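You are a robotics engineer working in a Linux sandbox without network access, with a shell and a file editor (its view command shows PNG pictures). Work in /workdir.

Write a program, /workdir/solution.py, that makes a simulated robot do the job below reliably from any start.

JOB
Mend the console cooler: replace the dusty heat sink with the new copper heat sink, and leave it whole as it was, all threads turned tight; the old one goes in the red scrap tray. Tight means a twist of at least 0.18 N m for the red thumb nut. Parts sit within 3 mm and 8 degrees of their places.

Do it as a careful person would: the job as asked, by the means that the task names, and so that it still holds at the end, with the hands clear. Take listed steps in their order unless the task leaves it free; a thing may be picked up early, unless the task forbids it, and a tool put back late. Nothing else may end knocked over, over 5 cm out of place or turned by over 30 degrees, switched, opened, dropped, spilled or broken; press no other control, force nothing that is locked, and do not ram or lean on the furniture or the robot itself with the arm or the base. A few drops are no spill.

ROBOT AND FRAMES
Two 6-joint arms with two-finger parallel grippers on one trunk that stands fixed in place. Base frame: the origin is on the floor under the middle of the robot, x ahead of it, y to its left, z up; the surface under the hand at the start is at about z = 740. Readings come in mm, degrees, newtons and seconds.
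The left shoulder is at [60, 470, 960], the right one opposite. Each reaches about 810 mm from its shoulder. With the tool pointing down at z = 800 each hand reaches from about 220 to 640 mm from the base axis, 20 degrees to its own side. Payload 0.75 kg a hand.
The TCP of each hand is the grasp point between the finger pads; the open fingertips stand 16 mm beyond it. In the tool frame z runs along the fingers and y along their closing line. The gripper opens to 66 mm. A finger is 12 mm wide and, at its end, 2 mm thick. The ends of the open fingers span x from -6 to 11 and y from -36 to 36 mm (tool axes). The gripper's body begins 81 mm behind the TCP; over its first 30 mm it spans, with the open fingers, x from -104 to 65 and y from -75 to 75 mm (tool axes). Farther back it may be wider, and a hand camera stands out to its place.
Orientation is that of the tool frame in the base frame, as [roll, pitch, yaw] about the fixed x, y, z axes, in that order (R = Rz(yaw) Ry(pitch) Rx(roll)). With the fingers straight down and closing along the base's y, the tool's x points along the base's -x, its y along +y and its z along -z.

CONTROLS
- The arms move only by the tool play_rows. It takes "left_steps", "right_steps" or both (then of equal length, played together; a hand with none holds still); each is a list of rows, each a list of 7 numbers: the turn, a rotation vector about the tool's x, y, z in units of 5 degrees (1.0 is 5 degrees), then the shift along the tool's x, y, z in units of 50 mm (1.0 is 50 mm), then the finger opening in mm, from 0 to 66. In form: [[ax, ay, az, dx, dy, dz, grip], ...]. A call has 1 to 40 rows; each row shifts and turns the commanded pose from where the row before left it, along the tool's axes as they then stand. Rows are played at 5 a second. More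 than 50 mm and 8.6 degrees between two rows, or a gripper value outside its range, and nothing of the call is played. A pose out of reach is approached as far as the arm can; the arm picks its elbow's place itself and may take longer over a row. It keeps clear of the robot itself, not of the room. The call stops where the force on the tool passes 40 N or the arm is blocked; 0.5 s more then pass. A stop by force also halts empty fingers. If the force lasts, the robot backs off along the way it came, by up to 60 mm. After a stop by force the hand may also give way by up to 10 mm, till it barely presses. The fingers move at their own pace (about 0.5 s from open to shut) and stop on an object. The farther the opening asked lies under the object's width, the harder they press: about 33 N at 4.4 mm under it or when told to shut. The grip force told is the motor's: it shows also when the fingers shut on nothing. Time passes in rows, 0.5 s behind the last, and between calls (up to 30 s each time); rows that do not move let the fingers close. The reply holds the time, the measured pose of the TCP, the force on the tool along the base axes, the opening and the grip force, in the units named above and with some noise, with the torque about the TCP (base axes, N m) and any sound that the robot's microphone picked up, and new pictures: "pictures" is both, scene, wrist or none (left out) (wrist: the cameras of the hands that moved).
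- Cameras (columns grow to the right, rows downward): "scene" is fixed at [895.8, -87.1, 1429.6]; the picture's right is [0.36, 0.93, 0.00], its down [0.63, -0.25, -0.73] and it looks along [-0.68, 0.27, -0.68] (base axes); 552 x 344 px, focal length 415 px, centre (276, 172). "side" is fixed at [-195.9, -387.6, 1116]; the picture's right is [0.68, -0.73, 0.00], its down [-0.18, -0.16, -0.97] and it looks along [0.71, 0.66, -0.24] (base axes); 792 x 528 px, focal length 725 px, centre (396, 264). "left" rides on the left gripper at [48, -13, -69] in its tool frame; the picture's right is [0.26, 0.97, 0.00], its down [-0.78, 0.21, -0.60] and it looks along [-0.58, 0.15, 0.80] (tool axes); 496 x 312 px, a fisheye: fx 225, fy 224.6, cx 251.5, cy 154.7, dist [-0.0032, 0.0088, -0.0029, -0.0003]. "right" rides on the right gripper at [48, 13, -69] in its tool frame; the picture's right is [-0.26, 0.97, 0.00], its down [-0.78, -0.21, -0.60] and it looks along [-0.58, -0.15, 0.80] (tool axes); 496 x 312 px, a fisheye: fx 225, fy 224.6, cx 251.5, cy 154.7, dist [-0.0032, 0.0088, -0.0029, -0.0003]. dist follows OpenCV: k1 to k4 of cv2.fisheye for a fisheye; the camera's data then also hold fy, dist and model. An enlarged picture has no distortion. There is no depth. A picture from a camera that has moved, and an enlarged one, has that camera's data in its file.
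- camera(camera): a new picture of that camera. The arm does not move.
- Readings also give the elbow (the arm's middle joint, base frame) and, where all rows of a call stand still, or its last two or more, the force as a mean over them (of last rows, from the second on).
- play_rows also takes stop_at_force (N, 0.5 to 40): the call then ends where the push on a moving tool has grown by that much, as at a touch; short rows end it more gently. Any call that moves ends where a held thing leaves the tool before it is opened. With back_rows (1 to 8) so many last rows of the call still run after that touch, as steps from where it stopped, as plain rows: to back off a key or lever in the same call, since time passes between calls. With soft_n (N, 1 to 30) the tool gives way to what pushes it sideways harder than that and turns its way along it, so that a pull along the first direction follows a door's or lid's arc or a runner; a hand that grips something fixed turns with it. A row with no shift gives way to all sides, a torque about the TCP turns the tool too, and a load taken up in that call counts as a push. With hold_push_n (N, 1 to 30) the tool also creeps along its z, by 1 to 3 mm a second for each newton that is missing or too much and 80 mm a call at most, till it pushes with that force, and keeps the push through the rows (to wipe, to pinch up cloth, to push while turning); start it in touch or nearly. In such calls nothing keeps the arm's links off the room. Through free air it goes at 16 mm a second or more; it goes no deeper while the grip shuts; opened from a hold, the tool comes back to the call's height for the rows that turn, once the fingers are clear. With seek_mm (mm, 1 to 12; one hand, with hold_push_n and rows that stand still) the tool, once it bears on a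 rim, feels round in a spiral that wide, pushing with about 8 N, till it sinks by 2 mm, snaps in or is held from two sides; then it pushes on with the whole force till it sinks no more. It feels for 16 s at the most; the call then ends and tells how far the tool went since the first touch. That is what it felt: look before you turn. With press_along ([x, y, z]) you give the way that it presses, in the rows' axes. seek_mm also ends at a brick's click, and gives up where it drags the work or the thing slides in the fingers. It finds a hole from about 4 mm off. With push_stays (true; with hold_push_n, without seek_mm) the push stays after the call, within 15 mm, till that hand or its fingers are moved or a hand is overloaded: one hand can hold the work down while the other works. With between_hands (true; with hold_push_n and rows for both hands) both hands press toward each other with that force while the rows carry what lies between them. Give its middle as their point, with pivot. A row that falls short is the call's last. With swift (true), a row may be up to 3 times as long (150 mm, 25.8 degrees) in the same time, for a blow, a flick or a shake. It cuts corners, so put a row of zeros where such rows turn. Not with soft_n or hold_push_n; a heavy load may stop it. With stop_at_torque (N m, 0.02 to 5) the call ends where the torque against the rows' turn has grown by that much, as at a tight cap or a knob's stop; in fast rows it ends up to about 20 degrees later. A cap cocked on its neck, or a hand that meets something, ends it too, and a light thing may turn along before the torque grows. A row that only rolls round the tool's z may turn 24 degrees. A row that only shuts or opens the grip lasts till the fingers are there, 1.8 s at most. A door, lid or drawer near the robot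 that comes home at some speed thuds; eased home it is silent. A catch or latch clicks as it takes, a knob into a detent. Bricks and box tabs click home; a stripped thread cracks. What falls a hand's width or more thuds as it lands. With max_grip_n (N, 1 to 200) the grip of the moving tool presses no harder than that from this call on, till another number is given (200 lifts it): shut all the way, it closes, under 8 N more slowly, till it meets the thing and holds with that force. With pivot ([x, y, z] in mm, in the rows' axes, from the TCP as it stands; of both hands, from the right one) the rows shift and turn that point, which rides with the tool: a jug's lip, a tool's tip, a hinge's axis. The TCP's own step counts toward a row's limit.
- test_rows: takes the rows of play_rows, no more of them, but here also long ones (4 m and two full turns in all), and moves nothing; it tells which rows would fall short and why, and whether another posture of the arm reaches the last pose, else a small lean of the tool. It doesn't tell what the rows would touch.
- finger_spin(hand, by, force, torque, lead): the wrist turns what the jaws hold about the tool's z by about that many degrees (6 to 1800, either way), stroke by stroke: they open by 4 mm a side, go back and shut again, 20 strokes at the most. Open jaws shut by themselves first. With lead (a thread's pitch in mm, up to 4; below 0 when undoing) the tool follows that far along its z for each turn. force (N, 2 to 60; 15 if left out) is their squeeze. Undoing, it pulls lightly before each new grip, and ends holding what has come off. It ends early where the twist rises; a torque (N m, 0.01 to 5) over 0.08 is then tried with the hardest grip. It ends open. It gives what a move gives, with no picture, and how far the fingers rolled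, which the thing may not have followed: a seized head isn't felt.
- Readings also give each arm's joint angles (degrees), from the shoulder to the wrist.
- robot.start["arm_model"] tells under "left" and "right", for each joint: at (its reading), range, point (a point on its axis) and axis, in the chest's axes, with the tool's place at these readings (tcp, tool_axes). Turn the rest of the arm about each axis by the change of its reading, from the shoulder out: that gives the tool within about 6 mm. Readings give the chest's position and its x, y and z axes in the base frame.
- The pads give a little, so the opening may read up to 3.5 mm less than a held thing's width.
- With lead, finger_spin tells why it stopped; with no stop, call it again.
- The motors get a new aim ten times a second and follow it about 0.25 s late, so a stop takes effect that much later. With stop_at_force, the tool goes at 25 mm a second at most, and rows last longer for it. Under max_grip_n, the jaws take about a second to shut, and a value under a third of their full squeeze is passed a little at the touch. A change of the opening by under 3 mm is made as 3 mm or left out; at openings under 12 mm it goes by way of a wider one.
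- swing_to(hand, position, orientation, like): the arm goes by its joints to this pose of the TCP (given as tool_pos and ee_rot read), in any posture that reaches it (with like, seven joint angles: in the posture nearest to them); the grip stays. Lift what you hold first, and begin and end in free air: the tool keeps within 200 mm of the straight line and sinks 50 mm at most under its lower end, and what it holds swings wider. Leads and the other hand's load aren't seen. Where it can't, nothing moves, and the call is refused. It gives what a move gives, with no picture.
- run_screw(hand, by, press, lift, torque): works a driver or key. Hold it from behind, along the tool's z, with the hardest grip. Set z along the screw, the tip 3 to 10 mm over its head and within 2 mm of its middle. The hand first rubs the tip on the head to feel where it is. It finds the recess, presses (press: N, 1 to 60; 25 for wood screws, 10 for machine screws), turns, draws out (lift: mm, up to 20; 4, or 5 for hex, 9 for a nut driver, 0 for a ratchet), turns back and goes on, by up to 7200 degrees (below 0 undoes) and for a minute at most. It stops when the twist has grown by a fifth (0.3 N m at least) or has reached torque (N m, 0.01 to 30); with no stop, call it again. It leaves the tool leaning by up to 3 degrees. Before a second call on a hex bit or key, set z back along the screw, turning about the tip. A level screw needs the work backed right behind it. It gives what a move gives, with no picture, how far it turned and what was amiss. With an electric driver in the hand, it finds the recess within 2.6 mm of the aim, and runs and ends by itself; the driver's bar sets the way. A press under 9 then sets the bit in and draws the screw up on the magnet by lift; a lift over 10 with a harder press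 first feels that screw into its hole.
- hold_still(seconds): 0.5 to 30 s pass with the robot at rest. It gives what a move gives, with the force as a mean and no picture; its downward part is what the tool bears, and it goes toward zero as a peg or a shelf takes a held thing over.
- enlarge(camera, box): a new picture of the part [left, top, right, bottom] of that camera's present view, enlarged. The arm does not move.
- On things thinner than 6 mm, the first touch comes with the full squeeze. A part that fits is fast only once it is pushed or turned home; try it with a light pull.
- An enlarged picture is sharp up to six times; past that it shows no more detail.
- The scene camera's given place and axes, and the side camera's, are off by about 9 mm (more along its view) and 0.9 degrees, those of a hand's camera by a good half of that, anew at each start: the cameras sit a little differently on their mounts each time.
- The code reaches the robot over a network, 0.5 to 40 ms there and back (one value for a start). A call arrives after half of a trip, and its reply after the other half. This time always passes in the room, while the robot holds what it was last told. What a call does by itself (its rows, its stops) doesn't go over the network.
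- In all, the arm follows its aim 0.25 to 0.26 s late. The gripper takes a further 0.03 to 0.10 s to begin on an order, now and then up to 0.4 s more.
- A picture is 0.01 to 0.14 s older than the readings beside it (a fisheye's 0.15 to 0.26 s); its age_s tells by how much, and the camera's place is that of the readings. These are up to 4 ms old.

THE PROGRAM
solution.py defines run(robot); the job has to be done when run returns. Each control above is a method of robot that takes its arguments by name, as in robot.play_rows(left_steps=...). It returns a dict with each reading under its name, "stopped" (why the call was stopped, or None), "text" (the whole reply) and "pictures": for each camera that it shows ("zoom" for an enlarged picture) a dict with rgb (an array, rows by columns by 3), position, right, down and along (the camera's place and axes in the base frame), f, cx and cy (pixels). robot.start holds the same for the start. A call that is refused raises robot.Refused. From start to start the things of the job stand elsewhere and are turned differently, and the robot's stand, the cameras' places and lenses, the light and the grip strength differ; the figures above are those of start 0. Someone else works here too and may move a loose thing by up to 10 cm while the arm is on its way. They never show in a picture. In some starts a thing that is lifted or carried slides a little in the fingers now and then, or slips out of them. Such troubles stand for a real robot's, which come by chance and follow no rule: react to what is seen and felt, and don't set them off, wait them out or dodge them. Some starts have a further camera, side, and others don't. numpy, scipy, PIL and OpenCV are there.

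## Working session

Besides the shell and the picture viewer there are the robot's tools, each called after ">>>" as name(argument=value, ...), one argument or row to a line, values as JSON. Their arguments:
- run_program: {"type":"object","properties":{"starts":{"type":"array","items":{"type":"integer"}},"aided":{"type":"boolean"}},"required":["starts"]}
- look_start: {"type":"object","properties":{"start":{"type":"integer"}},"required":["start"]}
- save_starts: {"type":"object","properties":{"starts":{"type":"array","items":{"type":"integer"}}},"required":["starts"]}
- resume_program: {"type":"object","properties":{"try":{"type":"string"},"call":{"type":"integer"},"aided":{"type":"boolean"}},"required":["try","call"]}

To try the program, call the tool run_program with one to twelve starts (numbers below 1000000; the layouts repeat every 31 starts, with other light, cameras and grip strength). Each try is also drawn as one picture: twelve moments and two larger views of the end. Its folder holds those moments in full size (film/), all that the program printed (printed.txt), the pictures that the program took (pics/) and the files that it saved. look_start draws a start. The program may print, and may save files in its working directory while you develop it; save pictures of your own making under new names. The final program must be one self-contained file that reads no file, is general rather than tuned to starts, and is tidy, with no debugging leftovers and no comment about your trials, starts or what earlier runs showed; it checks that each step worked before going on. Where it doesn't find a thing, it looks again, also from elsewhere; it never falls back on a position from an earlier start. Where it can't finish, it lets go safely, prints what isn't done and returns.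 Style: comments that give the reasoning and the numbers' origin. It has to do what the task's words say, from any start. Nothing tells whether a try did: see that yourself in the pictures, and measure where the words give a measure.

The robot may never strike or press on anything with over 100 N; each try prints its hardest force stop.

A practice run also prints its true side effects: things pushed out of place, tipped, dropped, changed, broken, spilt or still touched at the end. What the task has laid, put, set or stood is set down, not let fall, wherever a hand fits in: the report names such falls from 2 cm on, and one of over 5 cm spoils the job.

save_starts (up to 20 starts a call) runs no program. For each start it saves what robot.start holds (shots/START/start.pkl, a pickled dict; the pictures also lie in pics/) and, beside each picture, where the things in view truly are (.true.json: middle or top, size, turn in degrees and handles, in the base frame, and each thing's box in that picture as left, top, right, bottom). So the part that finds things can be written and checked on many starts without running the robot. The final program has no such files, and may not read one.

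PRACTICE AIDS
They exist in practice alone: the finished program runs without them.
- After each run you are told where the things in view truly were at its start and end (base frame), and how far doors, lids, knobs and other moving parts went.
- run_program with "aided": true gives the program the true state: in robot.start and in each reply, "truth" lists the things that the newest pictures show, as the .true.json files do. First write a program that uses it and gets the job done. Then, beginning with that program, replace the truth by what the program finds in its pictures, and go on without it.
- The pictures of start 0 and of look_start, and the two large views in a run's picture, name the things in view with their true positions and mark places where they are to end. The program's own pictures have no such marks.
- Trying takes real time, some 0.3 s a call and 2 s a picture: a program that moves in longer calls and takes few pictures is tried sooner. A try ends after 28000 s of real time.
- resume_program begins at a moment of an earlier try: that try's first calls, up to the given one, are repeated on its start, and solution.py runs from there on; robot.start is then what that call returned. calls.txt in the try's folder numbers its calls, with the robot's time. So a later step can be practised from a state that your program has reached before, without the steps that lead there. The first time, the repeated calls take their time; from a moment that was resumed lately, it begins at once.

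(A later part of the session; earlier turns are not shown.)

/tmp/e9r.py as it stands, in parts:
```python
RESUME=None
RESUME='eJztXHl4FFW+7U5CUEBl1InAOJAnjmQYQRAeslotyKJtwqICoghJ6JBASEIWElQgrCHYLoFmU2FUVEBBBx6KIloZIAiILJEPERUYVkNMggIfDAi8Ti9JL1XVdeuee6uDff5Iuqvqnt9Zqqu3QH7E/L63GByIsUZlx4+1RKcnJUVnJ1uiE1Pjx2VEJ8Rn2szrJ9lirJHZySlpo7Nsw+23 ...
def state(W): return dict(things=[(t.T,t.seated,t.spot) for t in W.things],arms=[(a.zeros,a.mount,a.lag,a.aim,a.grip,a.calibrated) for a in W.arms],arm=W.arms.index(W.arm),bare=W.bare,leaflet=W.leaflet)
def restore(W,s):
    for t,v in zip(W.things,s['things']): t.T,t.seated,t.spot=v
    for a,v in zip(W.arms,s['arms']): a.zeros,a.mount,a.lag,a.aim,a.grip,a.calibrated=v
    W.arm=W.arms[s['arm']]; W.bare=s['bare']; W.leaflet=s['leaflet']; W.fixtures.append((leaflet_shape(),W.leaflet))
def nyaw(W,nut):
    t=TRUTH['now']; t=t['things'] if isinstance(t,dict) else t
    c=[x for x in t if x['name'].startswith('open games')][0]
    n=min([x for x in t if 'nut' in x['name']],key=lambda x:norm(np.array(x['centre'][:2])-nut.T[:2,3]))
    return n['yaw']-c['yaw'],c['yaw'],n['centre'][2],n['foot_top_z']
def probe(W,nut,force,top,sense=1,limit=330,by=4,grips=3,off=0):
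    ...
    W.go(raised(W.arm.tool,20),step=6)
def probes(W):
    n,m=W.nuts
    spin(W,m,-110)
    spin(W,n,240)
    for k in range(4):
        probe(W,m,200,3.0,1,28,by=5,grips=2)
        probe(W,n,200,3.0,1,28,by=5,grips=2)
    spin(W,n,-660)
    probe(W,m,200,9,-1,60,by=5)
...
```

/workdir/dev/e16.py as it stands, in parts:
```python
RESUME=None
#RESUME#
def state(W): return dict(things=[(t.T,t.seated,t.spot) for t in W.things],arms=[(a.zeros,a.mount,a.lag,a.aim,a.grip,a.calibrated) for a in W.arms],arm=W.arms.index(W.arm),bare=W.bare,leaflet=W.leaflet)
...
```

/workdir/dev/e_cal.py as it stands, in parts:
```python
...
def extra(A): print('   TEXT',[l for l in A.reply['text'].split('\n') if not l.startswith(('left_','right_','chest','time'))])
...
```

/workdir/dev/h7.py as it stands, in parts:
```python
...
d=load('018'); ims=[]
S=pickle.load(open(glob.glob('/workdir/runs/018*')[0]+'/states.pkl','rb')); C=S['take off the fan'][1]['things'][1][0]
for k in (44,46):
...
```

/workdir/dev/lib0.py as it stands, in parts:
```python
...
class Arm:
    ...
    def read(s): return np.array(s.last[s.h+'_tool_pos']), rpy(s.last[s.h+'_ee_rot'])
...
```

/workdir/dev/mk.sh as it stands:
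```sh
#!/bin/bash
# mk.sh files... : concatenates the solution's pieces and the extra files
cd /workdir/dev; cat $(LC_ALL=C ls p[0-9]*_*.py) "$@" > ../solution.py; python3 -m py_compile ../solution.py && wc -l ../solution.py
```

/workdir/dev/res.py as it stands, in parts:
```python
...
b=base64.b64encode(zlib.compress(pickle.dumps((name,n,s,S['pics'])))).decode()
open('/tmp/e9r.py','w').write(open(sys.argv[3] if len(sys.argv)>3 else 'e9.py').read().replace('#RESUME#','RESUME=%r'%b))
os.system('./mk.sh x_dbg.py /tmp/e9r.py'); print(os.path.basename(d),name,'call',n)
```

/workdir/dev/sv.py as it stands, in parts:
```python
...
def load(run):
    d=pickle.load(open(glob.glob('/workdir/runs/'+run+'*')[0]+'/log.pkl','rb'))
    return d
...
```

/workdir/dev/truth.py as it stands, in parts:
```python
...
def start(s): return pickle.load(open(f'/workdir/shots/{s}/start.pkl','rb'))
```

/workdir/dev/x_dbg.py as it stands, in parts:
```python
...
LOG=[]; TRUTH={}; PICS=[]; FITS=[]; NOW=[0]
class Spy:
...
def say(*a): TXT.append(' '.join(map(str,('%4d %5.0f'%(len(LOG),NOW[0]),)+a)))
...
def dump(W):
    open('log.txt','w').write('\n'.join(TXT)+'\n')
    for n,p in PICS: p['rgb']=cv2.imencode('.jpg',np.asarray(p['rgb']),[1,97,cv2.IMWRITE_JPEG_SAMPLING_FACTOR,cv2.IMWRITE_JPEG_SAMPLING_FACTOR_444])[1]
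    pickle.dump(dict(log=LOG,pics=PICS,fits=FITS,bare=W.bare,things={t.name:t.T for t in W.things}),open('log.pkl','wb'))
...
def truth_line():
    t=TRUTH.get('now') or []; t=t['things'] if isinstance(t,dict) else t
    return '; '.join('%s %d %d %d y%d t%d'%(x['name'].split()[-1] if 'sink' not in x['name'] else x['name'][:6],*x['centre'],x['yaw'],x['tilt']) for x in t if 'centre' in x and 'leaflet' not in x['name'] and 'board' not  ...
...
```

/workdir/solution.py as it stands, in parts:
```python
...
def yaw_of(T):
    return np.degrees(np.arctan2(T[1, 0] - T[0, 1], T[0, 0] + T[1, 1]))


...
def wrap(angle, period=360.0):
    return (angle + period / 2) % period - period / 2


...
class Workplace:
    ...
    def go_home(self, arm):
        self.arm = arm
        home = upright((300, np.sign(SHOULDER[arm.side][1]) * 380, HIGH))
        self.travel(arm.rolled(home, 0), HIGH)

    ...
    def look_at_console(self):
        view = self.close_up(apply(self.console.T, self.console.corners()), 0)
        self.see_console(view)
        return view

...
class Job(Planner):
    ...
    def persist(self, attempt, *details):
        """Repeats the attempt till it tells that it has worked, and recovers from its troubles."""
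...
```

```bash
cd /workdir/dev; grep STEP ../runs/028_start0/log.txt ../runs/021_start0/log.txt; python3 - <<'E'
import pickle,numpy as np,glob
def series(run,a=0,b=10**6):
    L=pickle.load(open(glob.glob('/workdir/runs/'+run+'*')[0]+'/log.pkl','rb'))['log']
    last={}
    for i,l in list(enumerate(L))[a:b]:
        t=l['out'].get('truth')
        if not t: continue
        t=t['things'] if isinstance(t,dict) else t
        c=[x for x in t if x['name'].startswith('open games')]
        if not c: continue
        c=c[0]
        row=[]
        for x in t:
            if 'nut' in x['name'] and 840<x['centre'][2]<856:
                k=int(np.sign((x['centre'][0]-c['centre'][0])*np.cos(np.radians(c['yaw']))+(x['centre'][1]-c['centre'][1])*np.sin(np.radians(c['yaw']))))
                row.append((k,int((x['yaw']-c['yaw'])%360),x['centre'][2],x['foot_top_z'][0],x['tilt']))
            if 'bar' in x['name'] or 'fan' in x['name'] or 'collar' in x['name']:
                row.append((x['name'][-3:],x['centre'][2],x['foot_top_z'],x['tilt'],int((x['yaw']-c['yaw'])%360)))
        if row!=last: print(i,l['call'],row); last=row
print('028'); series('028')
E
```

```text
../runs/028_start0/log.txt:   0   318 STEP put on the first thumb nut
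../runs/028_start0/log.txt:  38   358 STEP run down the first thumb nut
../runs/028_start0/log.txt:  94   448 STEP put on the second thumb nut
../runs/028_start0/log.txt: 127   490 STEP run down the second thumb nut
../runs/028_start0/log.txt: 187   584 STEP tighten the thumb nuts
../runs/021_start0/log.txt:   0   621 STEP put on the first thumb nut
../runs/021_start0/log.txt:  35   656 STEP run down the first thumb nut
../runs/021_start0/log.txt:  77   732 STEP put on the second thumb nut
../runs/021_start0/log.txt: 116   777 STEP run down the second thumb nut
../runs/021_start0/log.txt: 176   874 STEP tighten the thumb nuts
028
0 play_rows [('lar', 813.0, [803.0, 823.0], 0, 0), ('fan', 822.0, [815.0, 830.0], 0, 0), ('bar', 834.0, [830.0, 839.0], 0, 0)]
29 play_rows [('lar', 813.0, [803.0, 823.0], 0, 0), ('fan', 822.0, [815.0, 830.0], 0, 0), ('bar', 834.0, [830.0, 839.0], 0, 0), (-1, 103, 855.0, 848.0, 0)]
30 play_rows [('lar', 813.0, [803.0, 823.0], 0, 0), ('fan', 822.0, [815.0, 830.0], 0, 0), ('bar', 834.0, [830.0, 839.0], 0, 0), (-1, 103, 854.0, 846.0, 0)]
31 play_rows [('lar', 813.0, [803.0, 823.0], 0, 0), ('fan', 822.0, [815.0, 830.0], 0, 0), ('bar', 834.0, [830.0, 839.0], 0, 0), (-1, 103, 852.0, 845.0, 0)]
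49 play_rows [('lar', 813.0, [803.0, 823.0], 0, 0), ('fan', 822.0, [815.0, 830.0], 0, 0), ('bar', 834.0, [830.0, 839.0], 0, 0), (-1, 131, 851.0, 844.0, 0)]
58 play_rows [('lar', 813.0, [803.0, 823.0], 0, 0), ('fan', 822.0, [815.0, 830.0], 0, 0), ('bar', 834.0, [830.0, 839.0], 0, 0), (-1, 160, 850.0, 843.0, 0)]
59 play_rows [('lar', 813.0, [803.0, 823.0], 0, 0), ('fan', 822.0, [815.0, 830.0], 0, 0), ('bar', 834.0, [830.0, 839.0], 0, 0), (-1, 159, 850.0, 843.0, 0)]
66 play_rows [('lar', 813.0, [803.0, 823.0], 0, 0), ('fan', 822.0, [815.0, 830.0], 0, 0), ('bar', 834.0, [830.0, 839.0], 0, 0), (-1, 188, 850.0, 842.0, 0)]
71 play_rows [('lar', 813.0, [803.0, 823.0], 0, 0), ('fan', 822.0, [815.0, 830.0], 0, 0), ('bar', 834.0, [830.0, 839.0], 0, 0), (-1, 218, 849.0, 841.0, 0)]
78 play_rows [('lar', 813.0, [803.0, 823.0], 0, 0), ('fan', 822.0, [815.0, 830.0], 0, 0), ('bar', 834.0, [830.0, 839.0], 0, 359), (-1, 247, 848.0, 840.0, 0)]
83 play_rows [('lar', 813.0, [803.0, 823.0], 0, 0), ('fan', 822.0, [815.0, 830.0], 0, 0), ('bar', 834.0, [830.0, 839.0], 0, 359), (-1, 277, 847.0, 839.0, 0)]
89 play_rows [('lar', 813.0, [803.0, 823.0], 0, 0), ('fan', 822.0, [815.0, 830.0], 0, 0), ('bar', 834.0, [830.0, 839.0], 0, 359), (-1, 209, 847.0, 839.0, 0)]
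118 play_rows [('lar', 813.0, [803.0, 823.0], 0, 0), ('fan', 822.0, [815.0, 830.0], 0, 0), ('bar', 834.0, [830.0, 839.0], 0, 359), (-1, 209, 847.0, 839.0, 0), (1, 92, 855.0, 848.0, 0)]
119 play_rows [('lar', 813.0, [803.0, 823.0], 0, 0), ('fan', 822.0, [815.0, 830.0], 0, 0), ('bar', 834.0, [830.0, 839.0], 0, 359), (-1, 209, 847.0, 839.0, 0), (1, 94, 852.0, 845.0, 0)]
136 play_rows [('lar', 813.0, [803.0, 823.0], 0, 0), ('fan', 822.0, [815.0, 830.0], 0, 0), ('bar', 834.0, [830.0, 839.0], 0, 359), (-1, 209, 847.0, 839.0, 0), (1, 123, 851.0, 844.0, 0)]
144 play_rows [('lar', 813.0, [803.0, 823.0], 0, 0), ('fan', 822.0, [815.0, 830.0], 0, 0), ('bar', 834.0, [830.0, 839.0], 0, 359), (-1, 209, 847.0, 839.0, 0), (1, 152, 850.0, 843.0, 0)]
152 play_rows [('lar', 813.0, [803.0, 823.0], 0, 0), ('fan', 822.0, [815.0, 830.0], 0, 0), ('bar', 834.0, [830.0, 839.0], 0, 359), (-1, 209, 847.0, 839.0, 0), (1, 182, 850.0, 842.0, 0)]
158 play_rows [('lar', 813.0, [803.0, 823.0], 0, 0), ('fan', 823.0, [815.0, 830.0], 0, 0), ('bar', 835.0, [830.0, 839.0], 0, 359), (-1, 209, 847.0, 839.0, 0), (1, 212, 849.0, 841.0, 0)]
159 play_rows [('lar', 813.0, [803.0, 823.0], 0, 0), ('fan', 822.0, [815.0, 830.0], 0, 0), ('bar', 834.0, [830.0, 839.0], 0, 359), (-1, 209, 847.0, 839.0, 0), (1, 211, 849.0, 841.0, 0)]
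166 play_rows [('lar', 813.0, [803.0, 823.0], 0, 0), ('fan', 822.0, [815.0, 830.0], 0, 0), ('bar', 834.0, [830.0, 839.0], 0, 359), (-1, 209, 847.0, 839.0, 0), (1, 212, 849.0, 841.0, 0)]
167 play_rows [('lar', 813.0, [803.0, 823.0], 0, 0), ('fan', 822.0, [815.0, 830.0], 0, 0), ('bar', 834.0, [830.0, 839.0], 0, 359), (-1, 209, 847.0, 839.0, 0), (1, 243, 848.0, 840.0, 0)]
173 play_rows [('lar', 813.0, [803.0, 823.0], 0, 0), ('fan', 823.0, [815.0, 830.0], 0, 0), ('bar', 835.0, [830.0, 839.0], 0, 359), (-1, 209, 847.0, 839.0, 0), (1, 273, 847.0, 839.0, 0)]
174 play_rows [('lar', 813.0, [803.0, 823.0], 0, 0), ('fan', 822.0, [815.0, 830.0], 0, 0), ('bar', 834.0, [830.0, 839.0], 0, 359), (-1, 209, 847.0, 839.0, 0), (1, 272, 847.0, 839.0, 0)]
181 play_rows [('lar', 813.0, [803.0, 823.0], 0, 0), ('fan', 822.0, [815.0, 830.0], 0, 0), ('bar', 834.0, [830.0, 839.0], 0, 359), (-1, 209, 847.0, 839.0, 0), (1, 273, 847.0, 839.0, 0)]
182 play_rows [('lar', 813.0, [803.0, 823.0], 0, 0), ('fan', 822.0, [815.0, 830.0], 0, 0), ('bar', 834.0, [830.0, 839.0], 0, 359), (-1, 209, 847.0, 839.0, 0), (1, 189, 847.0, 839.0, 0)]
200 play_rows [('lar', 813.0, [803.0, 823.0], 0, 0), ('fan', 822.0, [815.0, 830.0], 0, 0), ('bar', 834.0, [830.0, 839.0], 0, 359), (-1, 209, 847.0, 839.0, 0), (1, 178, 847.0, 839.0, 0)]
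201 play_rows [('lar', 813.0, [803.0, 823.0], 0, 0), ('fan', 822.0, [815.0, 830.0], 0, 0), ('bar', 834.0, [830.0, 839.0], 0, 359), (-1, 209, 847.0, 839.0, 0), (1, 166, 847.0, 839.0, 0)]
202 play_rows [('lar', 813.0, [803.0, 823.0], 0, 0), ('fan', 822.0, [815.0, 830.0], 0, 0), ('bar', 834.0, [830.0, 839.0], 0, 359), (-1, 209, 847.0, 839.0, 0), (1, 154, 847.0, 839.0, 0)]
203 play_rows [('lar', 813.0, [803.0, 823.0], 0, 0), ('fan', 822.0, [815.0, 830.0], 0, 0), ('bar', 834.0, [830.0, 839.0], 0, 359), (-1, 209, 847.0, 839.0, 0), (1, 142, 846.0, 839.0, 0)]
204 play_rows [('lar', 813.0, [803.0, 823.0], 0, 0), ('fan', 822.0, [815.0, 830.0], 0, 0), ('bar', 835.0, [830.0, 839.0], 0, 0), (-1, 209, 847.0, 839.0, 0), (1, 129, 846.0, 839.0, 0)]
205 play_rows [('lar', 813.0, [803.0, 823.0], 0, 0), ('fan', 822.0, [815.0, 830.0], 0, 0), ('bar', 834.0, [830.0, 839.0], 0, 1), (-1, 209, 847.0, 839.0, 0), (1, 118, 846.0, 839.0, 0)]
206 play_rows [('lar', 813.0, [803.0, 823.0], 0, 0), ('fan', 822.0, [815.0, 830.0], 0, 0), ('bar', 834.0, [830.0, 839.0], 0, 1), (-1, 209, 847.0, 839.0, 0), (1, 113, 846.0, 839.0, 0)]
207 play_rows [('lar', 813.0, [803.0, 823.0], 0, 0), ('fan', 822.0, [815.0, 830.0], 0, 0), ('bar', 834.0, [830.0, 839.0], 0, 1), (-1, 209, 847.0, 839.0, 0), (1, 107, 846.0, 839.0, 0)]
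208 play_rows [('lar', 813.0, [803.0, 823.0], 0, 0), ('fan', 822.0, [815.0, 830.0], 0, 0), ('bar', 834.0, [830.0, 839.0], 0, 1), (-1, 209, 847.0, 839.0, 0), (1, 101, 846.0, 839.0, 0)]
209 play_rows [('lar', 813.0, [803.0, 823.0], 0, 0), ('fan', 822.0, [815.0, 830.0], 0, 0), ('bar', 834.0, [830.0, 839.0], 0, 1), (-1, 209, 847.0, 839.0, 0), (1, 96, 846.0, 839.0, 0)]
210 play_rows [('lar', 813.0, [803.0, 823.0], 0, 0), ('fan', 822.0, [815.0, 830.0], 0, 0), ('bar', 834.0, [830.0, 839.0], 0, 0), (-1, 209, 847.0, 839.0, 0), (1, 96, 846.0, 839.0, 0)]
212 play_rows [('lar', 813.0, [803.0, 823.0], 0, 0), ('fan', 822.0, [815.0, 830.0], 0, 0), ('bar', 834.0, [830.0, 839.0], 0, 0), (-1, 209, 847.0, 839.0, 0), (1, 93, 846.0, 839.0, 0)]
213 play_rows [('lar', 813.0, [803.0, 823.0], 0, 0), ('fan', 822.0, [815.0, 830.0], 0, 0), ('bar', 834.0, [830.0, 839.0], 0, 0), (-1, 209, 847.0, 839.0, 0), (1, 92, 846.0, 839.0, 0)]
229 play_rows [('lar', 813.0, [803.0, 823.0], 0, 0), ('fan', 822.0, [815.0, 830.0], 0, 0), ('bar', 834.0, [830.0, 839.0], 0, 0), (-1, 198, 847.0, 839.0, 0), (1, 92, 846.0, 839.0, 0)]
230 play_rows [('lar', 813.0, [803.0, 823.0], 0, 0), ('fan', 822.0, [815.0, 830.0], 0, 0), ('bar', 834.0, [830.0, 839.0], 0, 0), (-1, 186, 847.0, 839.0, 0), (1, 92, 846.0, 839.0, 0)]
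231 play_rows [('lar', 813.0, [803.0, 823.0], 0, 0), ('fan', 822.0, [815.0, 830.0], 0, 0), ('bar', 834.0, [830.0, 839.0], 0, 1), (-1, 174, 847.0, 839.0, 0), (1, 92, 846.0, 839.0, 0)]
232 play_rows [('lar', 813.0, [803.0, 823.0], 0, 0), ('fan', 822.0, [815.0, 830.0], 0, 0), ('bar', 834.0, [830.0, 839.0], 0, 1), (-1, 162, 847.0, 839.0, 0), (1, 92, 846.0, 839.0, 0)]
233 play_rows [('lar', 813.0, [803.0, 823.0], 0, 0), ('fan', 822.0, [815.0, 830.0], 0, 0), ('bar', 834.0, [830.0, 839.0], 0, 1), (-1, 151, 846.0, 839.0, 0), (1, 93, 846.0, 839.0, 0)]
234 play_rows [('lar', 813.0, [803.0, 823.0], 0, 0), ('fan', 822.0, [815.0, 830.0], 0, 0), ('bar', 834.0, [830.0, 839.0], 0, 0), (-1, 138, 846.0, 839.0, 0), (1, 92, 846.0, 839.0, 0)]
235 play_rows [('lar', 813.0, [803.0, 823.0], 0, 0), ('fan', 822.0, [815.0, 830.0], 0, 0), ('bar', 834.0, [830.0, 839.0], 0, 0), (-1, 126, 846.0, 839.0, 0), (1, 92, 846.0, 839.0, 0)]
236 play_rows [('lar', 813.0, [803.0, 823.0], 0, 0), ('fan', 822.0, [815.0, 830.0], 0, 0), ('bar', 834.0, [830.0, 839.0], 0, 1), (-1, 121, 846.0, 839.0, 0), (1, 92, 846.0, 839.0, 0)]
237 play_rows [('lar', 813.0, [803.0, 823.0], 0, 0), ('fan', 822.0, [815.0, 830.0], 0, 0), ('bar', 834.0, [830.0, 839.0], 0, 1), (-1, 116, 846.0, 839.0, 0), (1, 92, 846.0, 839.0, 0)]
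238 play_rows [('lar', 813.0, [803.0, 823.0], 0, 0), ('fan', 822.0, [815.0, 830.0], 0, 0), ('bar', 834.0, [830.0, 839.0], 0, 1), (-1, 111, 846.0, 839.0, 0), (1, 92, 846.0, 839.0, 0)]
239 play_rows [('lar', 813.0, [803.0, 823.0], 0, 0), ('fan', 822.0, [815.0, 830.0], 0, 0), ('bar', 834.0, [830.0, 839.0], 0, 1), (-1, 106, 846.0, 839.0, 0), (1, 92, 846.0, 839.0, 0)]
240 play_rows [('lar', 813.0, [803.0, 823.0], 0, 0), ('fan', 822.0, [815.0, 830.0], 0, 0), ('bar', 834.0, [830.0, 839.0], 0, 1), (-1, 101, 846.0, 839.0, 0), (1, 92, 846.0, 839.0, 0)]
241 play_rows [('lar', 813.0, [803.0, 823.0], 0, 0), ('fan', 822.0, [815.0, 830.0], 0, 0), ('bar', 834.0, [830.0, 839.0], 0, 1), (-1, 102, 846.0, 839.0, 0), (1, 92, 846.0, 839.0, 0)]
258 play_rows [('lar', 813.0, [803.0, 823.0], 0, 0), ('fan', 822.0, [815.0, 830.0], 0, 0), ('bar', 834.0, [830.0, 839.0], 0, 1), (-1, 101, 846.0, 839.0, 0), (1, 92, 846.0, 839.0, 0)]
276 play_rows [('lar', 813.0, [803.0, 823.0], 0, 0), ('fan', 822.0, [815.0, 830.0], 0, 0), ('bar', 834.0, [830.0, 839.0], 0, 1), (-1, 68, 847.0, 840.0, 0), (1, 92, 846.0, 839.0, 0)]
281 play_rows [('lar', 813.0, [803.0, 823.0], 0, 0), ('fan', 822.0, [815.0, 830.0], 0, 0), ('bar', 834.0, [830.0, 839.0], 0, 1), (-1, 37, 848.0, 841.0, 0), (1, 92, 846.0, 839.0, 0)]
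293 play_rows [('lar', 813.0, [803.0, 823.0], 0, 0), ('fan', 822.0, [815.0, 830.0], 0, 0), ('bar', 835.0, [830.0, 840.0], 0, 1), (-1, 37, 848.0, 841.0, 0), (1, 92, 846.0, 839.0, 0)]
294 play_rows [('lar', 813.0, [803.0, 823.0], 0, 0), ('fan', 822.0, [815.0, 830.0], 0, 0), ('bar', 835.0, [830.0, 840.0], 0, 0), (-1, 37, 848.0, 841.0, 0), (1, 94, 846.0, 839.0, 0)]
295 play_rows [('lar', 813.0, [803.0, 823.0], 0, 0), ('fan', 822.0, [815.0, 830.0], 0, 0), ('bar', 835.0, [830.0, 840.0], 0, 359), (-1, 37, 848.0, 841.0, 0), (1, 98, 846.0, 839.0, 0)]
296 play_rows [('lar', 813.0, [803.0, 823.0], 0, 0), ('fan', 822.0, [815.0, 830.0], 0, 0), ('bar', 835.0, [830.0, 839.0], 0, 359), (-1, 37, 848.0, 841.0, 0), (1, 103, 846.0, 839.0, 0)]
297 play_rows [('lar', 813.0, [803.0, 823.0], 0, 0), ('fan', 822.0, [815.0, 830.0], 0, 0), ('bar', 835.0, [830.0, 839.0], 0, 359), (-1, 37, 848.0, 841.0, 0), (1, 109, 846.0, 839.0, 0)]
298 play_rows [('lar', 813.0, [803.0, 823.0], 0, 0), ('fan', 822.0, [815.0, 830.0], 0, 0), ('bar', 835.0, [830.0, 839.0], 0, 359), (-1, 37, 848.0, 841.0, 0), (1, 114, 846.0, 839.0, 0)]
299 play_rows [('lar', 813.0, [803.0, 823.0], 0, 0), ('fan', 822.0, [815.0, 830.0], 0, 0), ('bar', 835.0, [830.0, 839.0], 0, 0), (-1, 37, 848.0, 841.0, 0), (1, 119, 846.0, 839.0, 0)]
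300 play_rows [('lar', 813.0, [803.0, 823.0], 0, 0), ('fan', 822.0, [815.0, 830.0], 0, 0), ('bar', 835.0, [830.0, 839.0], 0, 0), (-1, 37, 848.0, 841.0, 0), (1, 124, 846.0, 839.0, 0)]
301 play_rows [('lar', 813.0, [803.0, 823.0], 0, 0), ('fan', 822.0, [815.0, 830.0], 0, 0), ('bar', 835.0, [830.0, 839.0], 0, 0), (-1, 37, 848.0, 841.0, 0), (1, 129, 846.0, 839.0, 0)]
302 play_rows [('lar', 813.0, [803.0, 823.0], 0, 0), ('fan', 822.0, [815.0, 830.0], 0, 0), ('bar', 835.0, [830.0, 839.0], 0, 0), (-1, 37, 848.0, 841.0, 0), (1, 134, 846.0, 839.0, 0)]
303 play_rows [('lar', 813.0, [803.0, 823.0], 0, 0), ('fan', 822.0, [815.0, 830.0], 0, 0), ('bar', 834.0, [830.0, 839.0], 0, 0), (-1, 37, 848.0, 841.0, 0), (1, 139, 846.0, 839.0, 0)]
304 play_rows [('lar', 813.0, [803.0, 823.0], 0, 0), ('fan', 822.0, [815.0, 830.0], 0, 0), ('bar', 834.0, [830.0, 839.0], 0, 0), (-1, 37, 848.0, 841.0, 0), (1, 145, 846.0, 839.0, 0)]
305 play_rows [('lar', 813.0, [803.0, 823.0], 0, 0), ('fan', 822.0, [815.0, 830.0], 0, 0), ('bar', 834.0, [830.0, 839.0], 0, 0), (-1, 37, 848.0, 841.0, 0), (1, 150, 846.0, 839.0, 0)]
306 play_rows [('lar', 813.0, [803.0, 823.0], 0, 0), ('fan', 822.0, [815.0, 830.0], 0, 0), ('bar', 834.0, [830.0, 839.0], 0, 0), (-1, 37, 848.0, 841.0, 0), (1, 154, 846.0, 839.0, 0)]
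```

```bash
cd /workdir/dev; cat > ser.py <<'E'
import pickle,numpy as np,glob,sys
def series(run,a=0,b=10**6):
    L=pickle.load(open(glob.glob('/workdir/runs/'+run+'*')[0]+'/log.pkl','rb'))['log']
    last={}
    for i,l in list(enumerate(L))[a:b]:
        t=l['out'].get('truth')
        if not t: continue
        t=t['things'] if isinstance(t,dict) else t
        c=[x for x in t if x['name'].startswith('open games')]
        if not c: continue
        c=c[0]
        row=[]
        for x in t:
            if 'nut' in x['name'] and 840<x['centre'][2]<856:
                k=int(np.sign((x['centre'][0]-c['centre'][0])*np.cos(np.radians(c['yaw']))+(x['centre'][1]-c['centre'][1])*np.sin(np.radians(c['yaw']))))
                row.append('n%d y%d c%d f%d'%(k,int((x['yaw']-c['yaw'])%360),x['centre'][2],x['foot_top_z'][0]))
            if 'bar' in x['name']:
                row.append('bar %d %d-%d t%d'%(x['centre'][2],*x['foot_top_z'],x['tilt']))
        if row!=last: print(i,' | '.join(row)); last=row
series(sys.argv[1],*map(int,sys.argv[2:]))
E
python3 ser.py 021 0 178; echo; python3 ser.py 026 | awk 'NR%3==1'
```

```text
0 bar 834 830-839 t0
26 bar 834 830-839 t0 | n-1 y103 c855 f847
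27 bar 834 830-839 t0 | n-1 y103 c854 f846
28 bar 834 830-839 t0 | n-1 y103 c852 f845
43 bar 834 830-839 t0 | n-1 y130 c852 f844
48 bar 834 830-839 t0 | n-1 y158 c851 f843
53 bar 834 830-839 t0 | n-1 y188 c850 f842
54 bar 834 830-839 t0 | n-1 y187 c850 f842
61 bar 834 830-839 t0 | n-1 y188 c850 f842
62 bar 834 830-839 t0 | n-1 y216 c849 f841
67 bar 834 830-839 t0 | n-1 y247 c848 f840
72 bar 834 830-839 t0 | n-1 y341 c847 f840
105 bar 834 830-839 t0 | n-1 y341 c847 f840 | n1 y93 c855 f848
107 bar 834 830-839 t0 | n-1 y341 c847 f840 | n1 y93 c854 f847
108 bar 834 830-839 t0 | n-1 y341 c847 f840 | n1 y93 c852 f845
124 bar 834 830-839 t0 | n-1 y342 c847 f840 | n1 y122 c851 f844
132 bar 835 830-839 t0 | n-1 y342 c847 f840 | n1 y151 c851 f843
133 bar 834 830-839 t0 | n-1 y342 c847 f840 | n1 y151 c850 f843
139 bar 834 830-839 t0 | n-1 y342 c847 f840 | n1 y180 c850 f842
144 bar 834 830-839 t0 | n-1 y342 c847 f840 | n1 y210 c849 f841
153 bar 834 830-839 t0 | n-1 y341 c847 f840 | n1 y243 c848 f840
162 bar 834 830-839 t0 | n-1 y341 c847 f840 | n1 y273 c847 f839
171 bar 835 829-840 t1 | n-1 y341 c847 f840 | n1 y42 c846 f839

0 bar 835 829-840 t1 | n-1 y341 c847 f840 | n1 y42 c846 f839
13 bar 835 829-840 t1 | n-1 y310 c848 f841 | n1 y42 c846 f839
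28 bar 835 829-840 t1 | n-1 y279 c849 f841 | n1 y33 c846 f839
31 bar 835 829-841 t1 | n-1 y279 c849 f841 | n1 y9 c846 f839
34 bar 835 829-841 t2 | n-1 y279 c849 f841 | n1 y345 c846 f839
37 bar 835 829-842 t2 | n-1 y279 c849 f841 | n1 y321 c846 f838
40 bar 835 829-842 t2 | n-1 y280 c849 f841 | n1 y298 c846 f838
43 bar 835 829-842 t2 | n-1 y280 c849 f841 | n1 y274 c846 f838
46 bar 835 829-842 t2 | n-1 y280 c849 f841 | n1 y250 c846 f838
49 bar 835 829-842 t2 | n-1 y280 c849 f842 | n1 y226 c846 f838
52 bar 835 829-842 t2 | n-1 y280 c849 f842 | n1 y211 c846 f838
55 bar 835 829-842 t2 | n-1 y280 c849 f842 | n1 y206 c846 f838
58 bar 835 829-842 t2 | n-1 y280 c849 f842 | n1 y195 c846 f838
67 bar 835 829-842 t2 | n-1 y280 c849 f842 | n1 y187 c846 f838
76 bar 835 829-842 t2 | n-1 y280 c849 f842 | n1 y182 c846 f838
91 bar 835 829-842 t2 | n-1 y280 c849 f842 | n1 y182 c846 f838
94 bar 835 829-842 t2 | n-1 y280 c849 f842 | n1 y194 c846 f838
97 bar 835 829-842 t2 | n-1 y280 c849 f842 | n1 y211 c846 f838
100 bar 835 829-842 t2 | n-1 y280 c849 f841 | n1 y230 c846 f838
119 bar 834 830-839 t0 | n-1 y280 c849 f841 | n1 y176 c848 f840
139 bar 834 830-839 t0 | n-1 y342 c847 f840 | n1 y176 c848 f840
160 bar 834 830-839 t0 | n-1 y146 c847 f839 | n1 y176 c848 f840
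163 bar 834 830-839 t0 | n-1 y121 c847 f839 | n1 y176 c848 f840
166 bar 834 830-839 t0 | n-1 y98 c846 f839 | n1 y177 c848 f840
169 bar 835 830-839 t0 | n-1 y74 c846 f839 | n1 y177 c848 f840
172 bar 835 830-840 t0 | n-1 y50 c846 f839 | n1 y177 c848 f840
175 bar 835 830-840 t1 | n-1 y26 c846 f839 | n1 y177 c848 f840
178 bar 835 829-840 t1 | n-1 y3 c846 f839 | n1 y177 c848 f840
181 bar 835 829-840 t1 | n-1 y338 c846 f839 | n1 y177 c848 f840
184 bar 835 829-840 t1 | n-1 y315 c846 f839 | n1 y177 c848 f840
187 bar 835 829-840 t1 | n-1 y291 c846 f839 | n1 y177 c848 f840
190 bar 835 829-840 t1 | n-1 y268 c846 f838 | n1 y177 c848 f840
193 bar 835 829-840 t1 | n-1 y249 c846 f838 | n1 y177 c848 f840
196 bar 835 829-840 t1 | n-1 y243 c846 f838 | n1 y176 c848 f840
203 bar 835 829-840 t1 | n-1 y241 c846 f838 | n1 y176 c848 f840
218 bar 835 829-840 t1 | n-1 y236 c846 f838 | n1 y176 c848 f840
221 bar 835 829-840 t1 | n-1 y241 c846 f838 | n1 y176 c848 f840
224 bar 835 829-840 t1 | n-1 y257 c846 f838 | n1 y176 c848 f840
227 bar 835 829-840 t1 | n-1 y275 c846 f838 | n1 y176 c848 f840
```

```bash
cd /workdir/dev; python3 - <<'E'
import pickle,glob,json
for run,idx in (('019',0),('021',170),('028',200)):
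    L=pickle.load(open(glob.glob('/workdir/runs/'+run+'*')[0]+'/log.pkl','rb'))['log']
    best=None
    for l in L[idx:idx+12]:
        t=l['out'].get('truth')
        if t:
            t=t['things'] if isinstance(t,dict) else t
            if best is None or len(t)>len(best): best=t
    print(run)
    for x in best: print('  ',{k:v for k,v in x.items() if k not in('box','boxes')})
E
cat ../shots/0/pics/000_scene.true.json 2>/dev/null | head -c 1500; ls ../shots/0 ../shots/0/pics
```

```text
019
   {'name': 'open games console', 'centre': [369.0, 101.0, 801.0], 'size': [216.0, 166.0, 98.0], 'yaw': -86.0, 'tilt': 0, 'foot_top_z': [752.0, 850.0]}
   {'name': 'copper heat sink', 'centre': [449.0, -75.0, 768.0], 'size': [54.0, 54.0, 32.0], 'yaw': -17.0, 'tilt': 0, 'foot_top_z': [752.0, 784.0]}
   {'name': 'blue air collar', 'centre': [374.0, 102.0, 813.0], 'size': [115.0, 54.0, 20.0], 'yaw': -86.0, 'tilt': 0, 'foot_top_z': [803.0, 823.0]}
   {'name': 'processor fan', 'centre': [374.0, 102.0, 822.0], 'size': [50.0, 50.0, 15.0], 'yaw': -86.0, 'tilt': 0, 'foot_top_z': [815.0, 830.0]}
   {'name': 'clamp bar', 'centre': [374.0, 102.0, 834.0], 'size': [118.0, 16.0, 9.0], 'yaw': -86.0, 'tilt': 0, 'foot_top_z': [830.0, 839.0]}
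   {'name': 'red thumb nut', 'centre': [371.0, 149.0, 846.0], 'size': [28.0, 28.0, 15.0], 'yaw': -86.0, 'tilt': 0, 'foot_top_z': [839.0, 854.0]}
   {'name': 'red thumb nut', 'centre': [377.0, 54.0, 846.0], 'size': [28.0, 28.0, 15.0], 'yaw': -86.0, 'tilt': 0, 'foot_top_z': [839.0, 854.0]}
   {'name': 'dusty heat sink', 'centre': [374.0, 102.0, 787.0], 'size': [54.0, 54.0, 32.0], 'yaw': -86.0, 'tilt': 0, 'foot_top_z': [771.0, 803.0]}
   {'name': 'scrap tray', 'top': [416.0, 305.0, 756.0], 'size': [94.0, 94.0], 'yaw': -91.0}
   {'name': 'beige job board', 'centre': [356.0, 62.0, 746.0], 'size': [620.0, 240.0, 12.0], 'yaw': -91.0, 'tilt': 0, 'foot_top_z': [740.0, 752.0]}
   {'name': 'red scrap tray', 'centre': [416.0, 305.0, 766.0], 'size': [100.0, 100.0, 28.0], 'yaw': -91.0, 'tilt': 0, 'foot_top_z': [752.0, 780.0]}
   {'name': 'console cooler leaflet', 'centre': [635.0, 13.0, 873.0], 'size': [420.0, 193.0, 265.0], 'yaw': -102.0, 'tilt': 0, 'foot_top_z': [740.0, 1005.0]}
021
   {'name': 'open games console', 'centre': [361.0, 104.0, 801.0], 'size': [216.0, 166.0, 98.0], 'yaw': -89.0, 'tilt': 0, 'foot_top_z': [752.0, 850.0]}
   {'name': 'copper heat sink', 'centre': [366.0, 104.0, 787.0], 'size': [54.0, 54.0, 32.0], 'yaw': 91.0, 'tilt': 0, 'foot_top_z': [771.0, 803.0]}
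   {'name': 'blue air collar', 'centre': [366.0, 105.0, 813.0], 'size': [115.0, 54.0, 20.0], 'yaw': -89.0, 'tilt': 0, 'foot_top_z': [803.0, 823.0]}
   {'name': 'processor fan', 'centre': [367.0, 105.0, 822.0], 'size': [50.0, 50.0, 15.0], 'yaw': -89.0, 'tilt': 0, 'foot_top_z': [815.0, 830.0]}
   {'name': 'clamp bar', 'centre': [367.0, 104.0, 834.0], 'size': [118.0, 16.0, 9.0], 'yaw': -89.0, 'tilt': 0, 'foot_top_z': [830.0, 839.0]}
   {'name': 'red thumb nut', 'centre': [365.0, 152.0, 847.0], 'size': [28.0, 28.0, 15.0], 'yaw': -108.0, 'tilt': 0, 'foot_top_z': [840.0, 855.0]}
   {'name': 'red thumb nut', 'centre': [367.0, 56.0, 847.0], 'size': [28.0, 28.0, 15.0], 'yaw': -176.0, 'tilt': 0, 'foot_top_z': [839.0, 854.0]}
   {'name': 'dusty heat sink', 'centre': [416.0, 304.0, 772.0], 'size': [54.0, 54.0, 32.0], 'yaw': -31.0, 'tilt': 0, 'foot_top_z': [756.0, 788.0]}
   {'name': 'scrap tray', 'top': [416.0, 305.0, 756.0], 'size': [94.0, 94.0], 'yaw': -91.0}
   {'name': 'beige job board', 'centre': [356.0, 62.0, 746.0], 'size': [620.0, 240.0, 12.0], 'yaw': -91.0, 'tilt': 0, 'foot_top_z': [740.0, 752.0]}
   {'name': 'console cooler leaflet', 'centre': [635.0, 13.0, 873.0], 'size': [420.0, 193.0, 265.0], 'yaw': -102.0, 'tilt': 0, 'foot_top_z': [740.0, 1005.0]}
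   {'name': 'red scrap tray', 'centre': [416.0, 305.0, 766.0], 'size': [100.0, 100.0, 28.0], 'yaw': -91.0, 'tilt': 0, 'foot_top_z': [752.0, 780.0]}
028
   {'name': 'open games console', 'centre': [363.0, 103.0, 801.0], 'size': [216.0, 166.0, 98.0], 'yaw': -88.0, 'tilt': 0, 'foot_top_z': [752.0, 850.0]}
   {'name': 'copper heat sink', 'centre': [449.0, -75.0, 768.0], 'size': [54.0, 54.0, 32.0], 'yaw': -17.0, 'tilt': 0, 'foot_top_z': [752.0, 784.0]}
   {'name': 'blue air collar', 'centre': [368.0, 103.0, 813.0], 'size': [115.0, 54.0, 20.0], 'yaw': -88.0, 'tilt': 0, 'foot_top_z': [803.0, 823.0]}
   {'name': 'processor fan', 'centre': [368.0, 103.0, 822.0], 'size': [50.0, 50.0, 15.0], 'yaw': -88.0, 'tilt': 0, 'foot_top_z': [815.0, 830.0]}
   {'name': 'clamp bar', 'centre': [368.0, 103.0, 834.0], 'size': [118.0, 16.0, 9.0], 'yaw': -89.0, 'tilt': 0, 'foot_top_z': [830.0, 839.0]}
   {'name': 'red thumb nut', 'centre': [366.0, 151.0, 847.0], 'size': [28.0, 28.0, 15.0], 'yaw': 121.0, 'tilt': 0, 'foot_top_z': [839.0, 854.0]}
   {'name': 'red thumb nut', 'centre': [370.0, 55.0, 847.0], 'size': [28.0, 28.0, 15.0], 'yaw': 90.0, 'tilt': 0, 'foot_top_z': [839.0, 854.0]}
   {'name': 'dusty heat sink', 'centre': [368.0, 103.0, 787.0], 'size': [54.0, 54.0, 32.0], 'yaw': -88.0, 'tilt': 0, 'foot_top_z': [771.0, 803.0]}
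   {'name': 'scrap tray', 'top': [416.0, 305.0, 756.0], 'size': [94.0, 94.0], 'yaw': -91.0}
   {'name': 'beige job board', 'centre': [356.0, 62.0, 746.0], 'size': [620.0, 240.0, 12.0], 'yaw': -91.0, 'tilt': 0, 'foot_top_z': [740.0, 752.0]}
   {'name': 'console cooler leaflet', 'centre': [635.0, 13.0, 873.0], 'size': [420.0, 193.0, 265.0], 'yaw': -102.0, 'tilt': 0, 'foot_top_z': [740.0, 1005.0]}
   {'name': 'red scrap tray', 'centre': [416.0, 305.0, 766.0], 'size': [100.0, 100.0, 28.0], 'yaw': -91.0, 'tilt': 0, 'foot_top_z': [752.0, 780.0]}
{"time_s": 0.0, "things": [{"name": "open games console", "centre": [369.0, 101.0, 801.0], "size": [216.0, 166.0, 98.0], "yaw": -86.0, "tilt": 0, "foot_top_z": [752.0, 850.0], "box": [204, 181, 333, 278]}, {"name": "copper heat sink", "centre": [449.0, -75.0, 768.0], "size": [54.0, 54.0, 32.0], "yaw": -17.0, "tilt": 0, "foot_top_z": [752.0, 784.0], "box": [174, 265, 208, 302]}, {"name": "blue air collar", "centre": [374.0, 102.0, 813.0], "size": [115.0, 54.0, 20.0], "yaw": -86.0, "tilt": 0, "foot_top_z": [803.0, 823.0], "box": [239, 200, 296, 228]}, {"name": "processor fan", "centre": [374.0, 102.0, 822.0], "size": [50.0, 50.0, 15.0], "yaw": -86.0, "tilt": 0, "foot_top_z": [815.0, 830.0], "box": [251, 194, 285, 224]}, {"name": "clamp bar", "centre": [374.0, 102.0, 834.0], "size": [118.0, 16.0, 9.0], "yaw": -86.0, "tilt": 0, "foot_top_z": [830.0, 839.0], "box": [238, 194, 296, 218]}, {"name": "red thumb nut", "centre": [371.0, 149.0, 846.0], "size": [28.0, 28.0, 15.0], "yaw": -86.0, "tilt": 0, "foot_top_z": [839.0, 854.0], "box": [283, 185, 297, 198]}, {"name": "red thumb nut", "centre": [377.0, 54.0, 846.0], "size": [28.0, 28.0, 15.0], "yaw": -86.0, "tilt": 0, "foot_top_z": [839.0, 854.0], "box": [237, 200, 252, 214]}, {"name": "dusty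 heat sink", "centre": [374.0, 102.0, 787.0], "size": [54.0, 54.0, 32.0], "yaw": -86.0, "tilt": 0, "foot_top_z": [771.0, 803.0], "box": [253, 211, 286, 238]}, {"name": "scrap tray", "top": [416.0, 305.0, 756.0], "size": [94.0, 94.0], "yaw": -91.0../shots/0:
pics
start.pkl

../shots/0/pics:
000_left.json
000_left.png
000_left.true.json
000_right.json
000_right.png
000_right.true.json
000_scene.json
000_scene.png
000_scene.true.json
000_side.json
000_side.png
000_side.true.json
```

View /workdir/start0/pics/000_side.png

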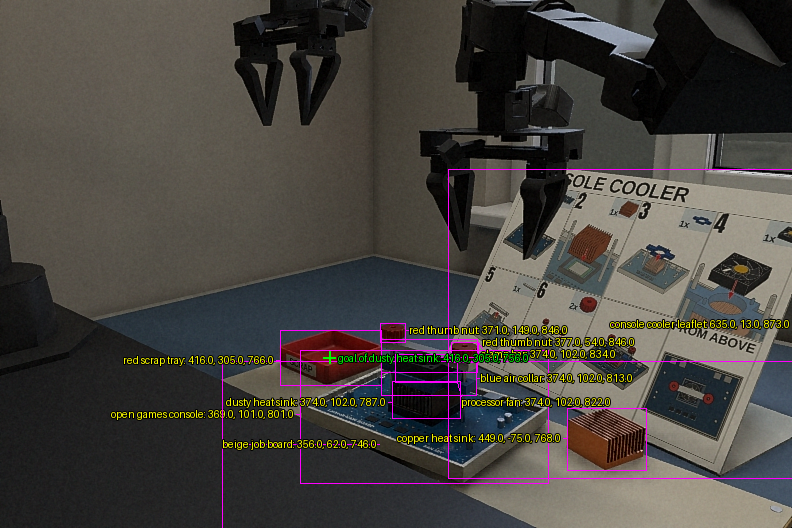

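```bash
cd /workdir/dev; cat > res2.py <<'E'
"res2.py extra.py run:stepword ... : builds solution.py that can resume from several moments (chosen by the robot's time)"
import sys,pickle,glob,zlib,base64,os,re
R={}
for a in sys.argv[2:]:
    run,word=a.split(':'); d=glob.glob('/workdir/runs/'+run+'*')[0]; S=pickle.load(open(d+'/states.pkl','rb'))
    name=[k for k in S if word in k][0]; n,s=S[name]
    t=float([l for l in open(d+'/log.txt') if 'STEP '+name in l][0].split()[1])
    R[t]=(name,n,s,S['pics']); print(os.path.basename(d),name,'call',n,'time',t)
b=base64.b64encode(zlib.compress(pickle.dumps(R))).decode()
open('/tmp/e9r.py','w').write(open(sys.argv[1]).read().replace('#RESUME#','RESUME=%r'%b))
os.system('./mk.sh x_dbg.py /tmp/e9r.py')
E
python3 - <<'E'
s=open('e16.py').read()
head=s[:s.index('def probes(W)')]
open('e_lib.py','w').write(head+'''
def true_of(word):
    t=TRUTH['now']; t=t['things'] if isinstance(t,dict) else t
    return [x for x in t if word in x['name']][0]
def run(robot):
    import zlib,base64
    robot=Spy(robot); t0=time.process_time(); first=None; n0=0
    if RESUME:
        R=pickle.loads(zlib.decompress(base64.b64decode(RESUME))); first,n0,s,pics=R[min(R,key=lambda t:abs(t-robot.start['time']))]
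        robot.start=dict(robot.start,pictures={k:dict(p,rgb=np.zeros(p['rgb'],np.uint8)) for k,p in pics.items()})
    S={'pics':{k:dict(p,rgb=np.asarray(p['rgb']).shape) for k,p in robot.start['pictures'].items()}}
    W=Job(robot)
    if RESUME: restore(W,s)
    def step(name,*a):
        if W.arm: S[name]=(n0+len(LOG),pickle.loads(pickle.dumps(state(W))))
        say('STEP',name); W.persist(*a)
    try: experiment(W,first,step); W.go_home(W.arm); print('done')
    except Exception: print(traceback.format_exc()[-300:]); say(traceback.format_exc())
    finally: dump(W); pickle.dump(S,open('states.pkl','wb')); print('cpu',time.process_time()-t0)
def nut_test(W,step):
    n=W.nuts[0]
    step('put on the nut',W.move_once,n,lambda:W.seats(n)); W.look_at_console(); say('engaged',nyaw(W,n))
    step('run down',W.run_down,n)
    probe(W,n,200,2.6,1,200,by=8,grips=3)
''')
open('e17.py','w').write(open('e_lib.py').read()+'''
def experiment(W,first,step):
    if 'copper' in first:
        def seats(): return [min(W.seats(W.copper),key=lambda T:abs(wrap(yaw_of(T)-YAW[0])))]
        YAW=[yaw_of(W.copper.T)+(-88+17)]
        step('fit the copper',W.move_once,W.copper,seats); say(truth_line())
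        for p in (W.collar,W.fan): step('fit the '+p.name,W.move_once,p,lambda:W.seats(p))
    else:
        step('take off the bar',W.move_once,W.bar,None)
    step('fit the bar',W.move_once,W.bar,lambda:W.seats(W.bar)); say(truth_line())
    nut_test(W,step)
''')
E
python3 res2.py e17.py '019:take off the clamp' '019:fit the copper'
```

```text
1882 ../solution.py
019_start0 take off the clamp bar call 183 time 318.0
019_start0 fit the copper heat sink call 288 time 450.0
```

>>> resume_program(
  try="019_start0",
  call=183,
  aided=true,
)

```text
start 0: the program ran to its end; ended at 571 s after 204 calls; force stops 0; side effects: none; picture: runs/029_start0/film.png
truly, at the start (base frame, mm): open games console middle [369.0, 101.0, 801.0], turned -86.0 degrees; copper heat sink middle [449.0, -75.0, 768.0], turned -17.0 degrees; blue air collar middle [374.0, 102.0, 813.0], turned -86.0 degrees; processor fan middle [374.0, 102.0, 822.0], turned -86.0 degrees; clamp bar middle [374.0, 102.0, 834.0], turned -86.0 degrees; red thumb nut middle [371.0, 149.0, 846.0], turned -86.0 degrees; red thumb nut middle [377.0, 54.0, 846.0], turned -86.0 degrees; dusty heat sink middle [374.0, 102.0, 787.0], turned -86.0 degrees; scrap tray top [416.0, 305.0, 756.0], turned -91.0 degrees; beige job board middle [356.0, 62.0, 746.0], turned -91.0 degrees; console cooler leaflet middle [635.0, 13.0, 873.0], turned -102.0 degrees; red scrap tray middle [416.0, 305.0, 766.0], turned -91.0 degrees
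truly, at the end (base frame, mm): open games console middle [365.0, 104.0, 801.0], turned -85.0 degrees; copper heat sink middle [449.0, -75.0, 768.0], turned -17.0 degrees; blue air collar middle [370.0, 105.0, 813.0], turned -85.0 degrees; processor fan middle [370.0, 105.0, 822.0], turned -85.0 degrees; clamp bar middle [370.0, 104.0, 834.0], turned -85.0 degrees; red thumb nut middle [366.0, 152.0, 846.0], turned -45.0 degrees; red thumb nut middle [511.0, 126.0, 747.0], turned -43.0 degrees; dusty heat sink middle [370.0, 105.0, 787.0], turned -85.0 degrees; scrap tray top [416.0, 305.0, 756.0], turned -91.0 degrees; red scrap tray middle [416.0, 305.0, 766.0], turned -91.0 degrees; beige job board middle [356.0, 62.0, 746.0], turned -91.0 degrees
done
cpu 4.196702291
```

>>> resume_program(
  try="019_start0",
  call=288,
  aided=true,
)

```text
start 0: the program ran to its end; ended at 803 s after 284 calls; force stops 0; side effects: none; picture: runs/030_start0/film.png
truly, at the start (base frame, mm): open games console middle [369.0, 101.0, 801.0], turned -86.0 degrees; copper heat sink middle [449.0, -75.0, 768.0], turned -17.0 degrees; blue air collar middle [374.0, 102.0, 813.0], turned -86.0 degrees; processor fan middle [374.0, 102.0, 822.0], turned -86.0 degrees; clamp bar middle [374.0, 102.0, 834.0], turned -86.0 degrees; red thumb nut middle [371.0, 149.0, 846.0], turned -86.0 degrees; red thumb nut middle [377.0, 54.0, 846.0], turned -86.0 degrees; dusty heat sink middle [374.0, 102.0, 787.0], turned -86.0 degrees; scrap tray top [416.0, 305.0, 756.0], turned -91.0 degrees; beige job board middle [356.0, 62.0, 746.0], turned -91.0 degrees; console cooler leaflet middle [635.0, 13.0, 873.0], turned -102.0 degrees; red scrap tray middle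 [416.0, 305.0, 766.0], turned -91.0 degrees
truly, at the end (base frame, mm): open games console middle [365.0, 105.0, 801.0], turned -86.0 degrees; copper heat sink middle [371.0, 105.0, 787.0], turned -85.0 degrees; blue air collar middle [371.0, 106.0, 813.0], turned -85.0 degrees; processor fan middle [372.0, 106.0, 822.0], turned -85.0 degrees; clamp bar middle [371.0, 105.0, 835.0], turned -85.0 degrees; red thumb nut middle [367.0, 153.0, 846.0], turned -120.0 degrees; red thumb nut middle [511.0, 126.0, 747.0], turned -43.0 degrees; dusty heat sink middle [416.0, 305.0, 772.0], turned -31.0 degrees; scrap tray top [416.0, 305.0, 756.0], turned -91.0 degrees; red scrap tray middle [416.0, 305.0, 766.0], turned -91.0 degrees; beige job board middle [356.0, 62.0, 746.0], turned -91.0 degrees
done
cpu 7.481978871999999
```

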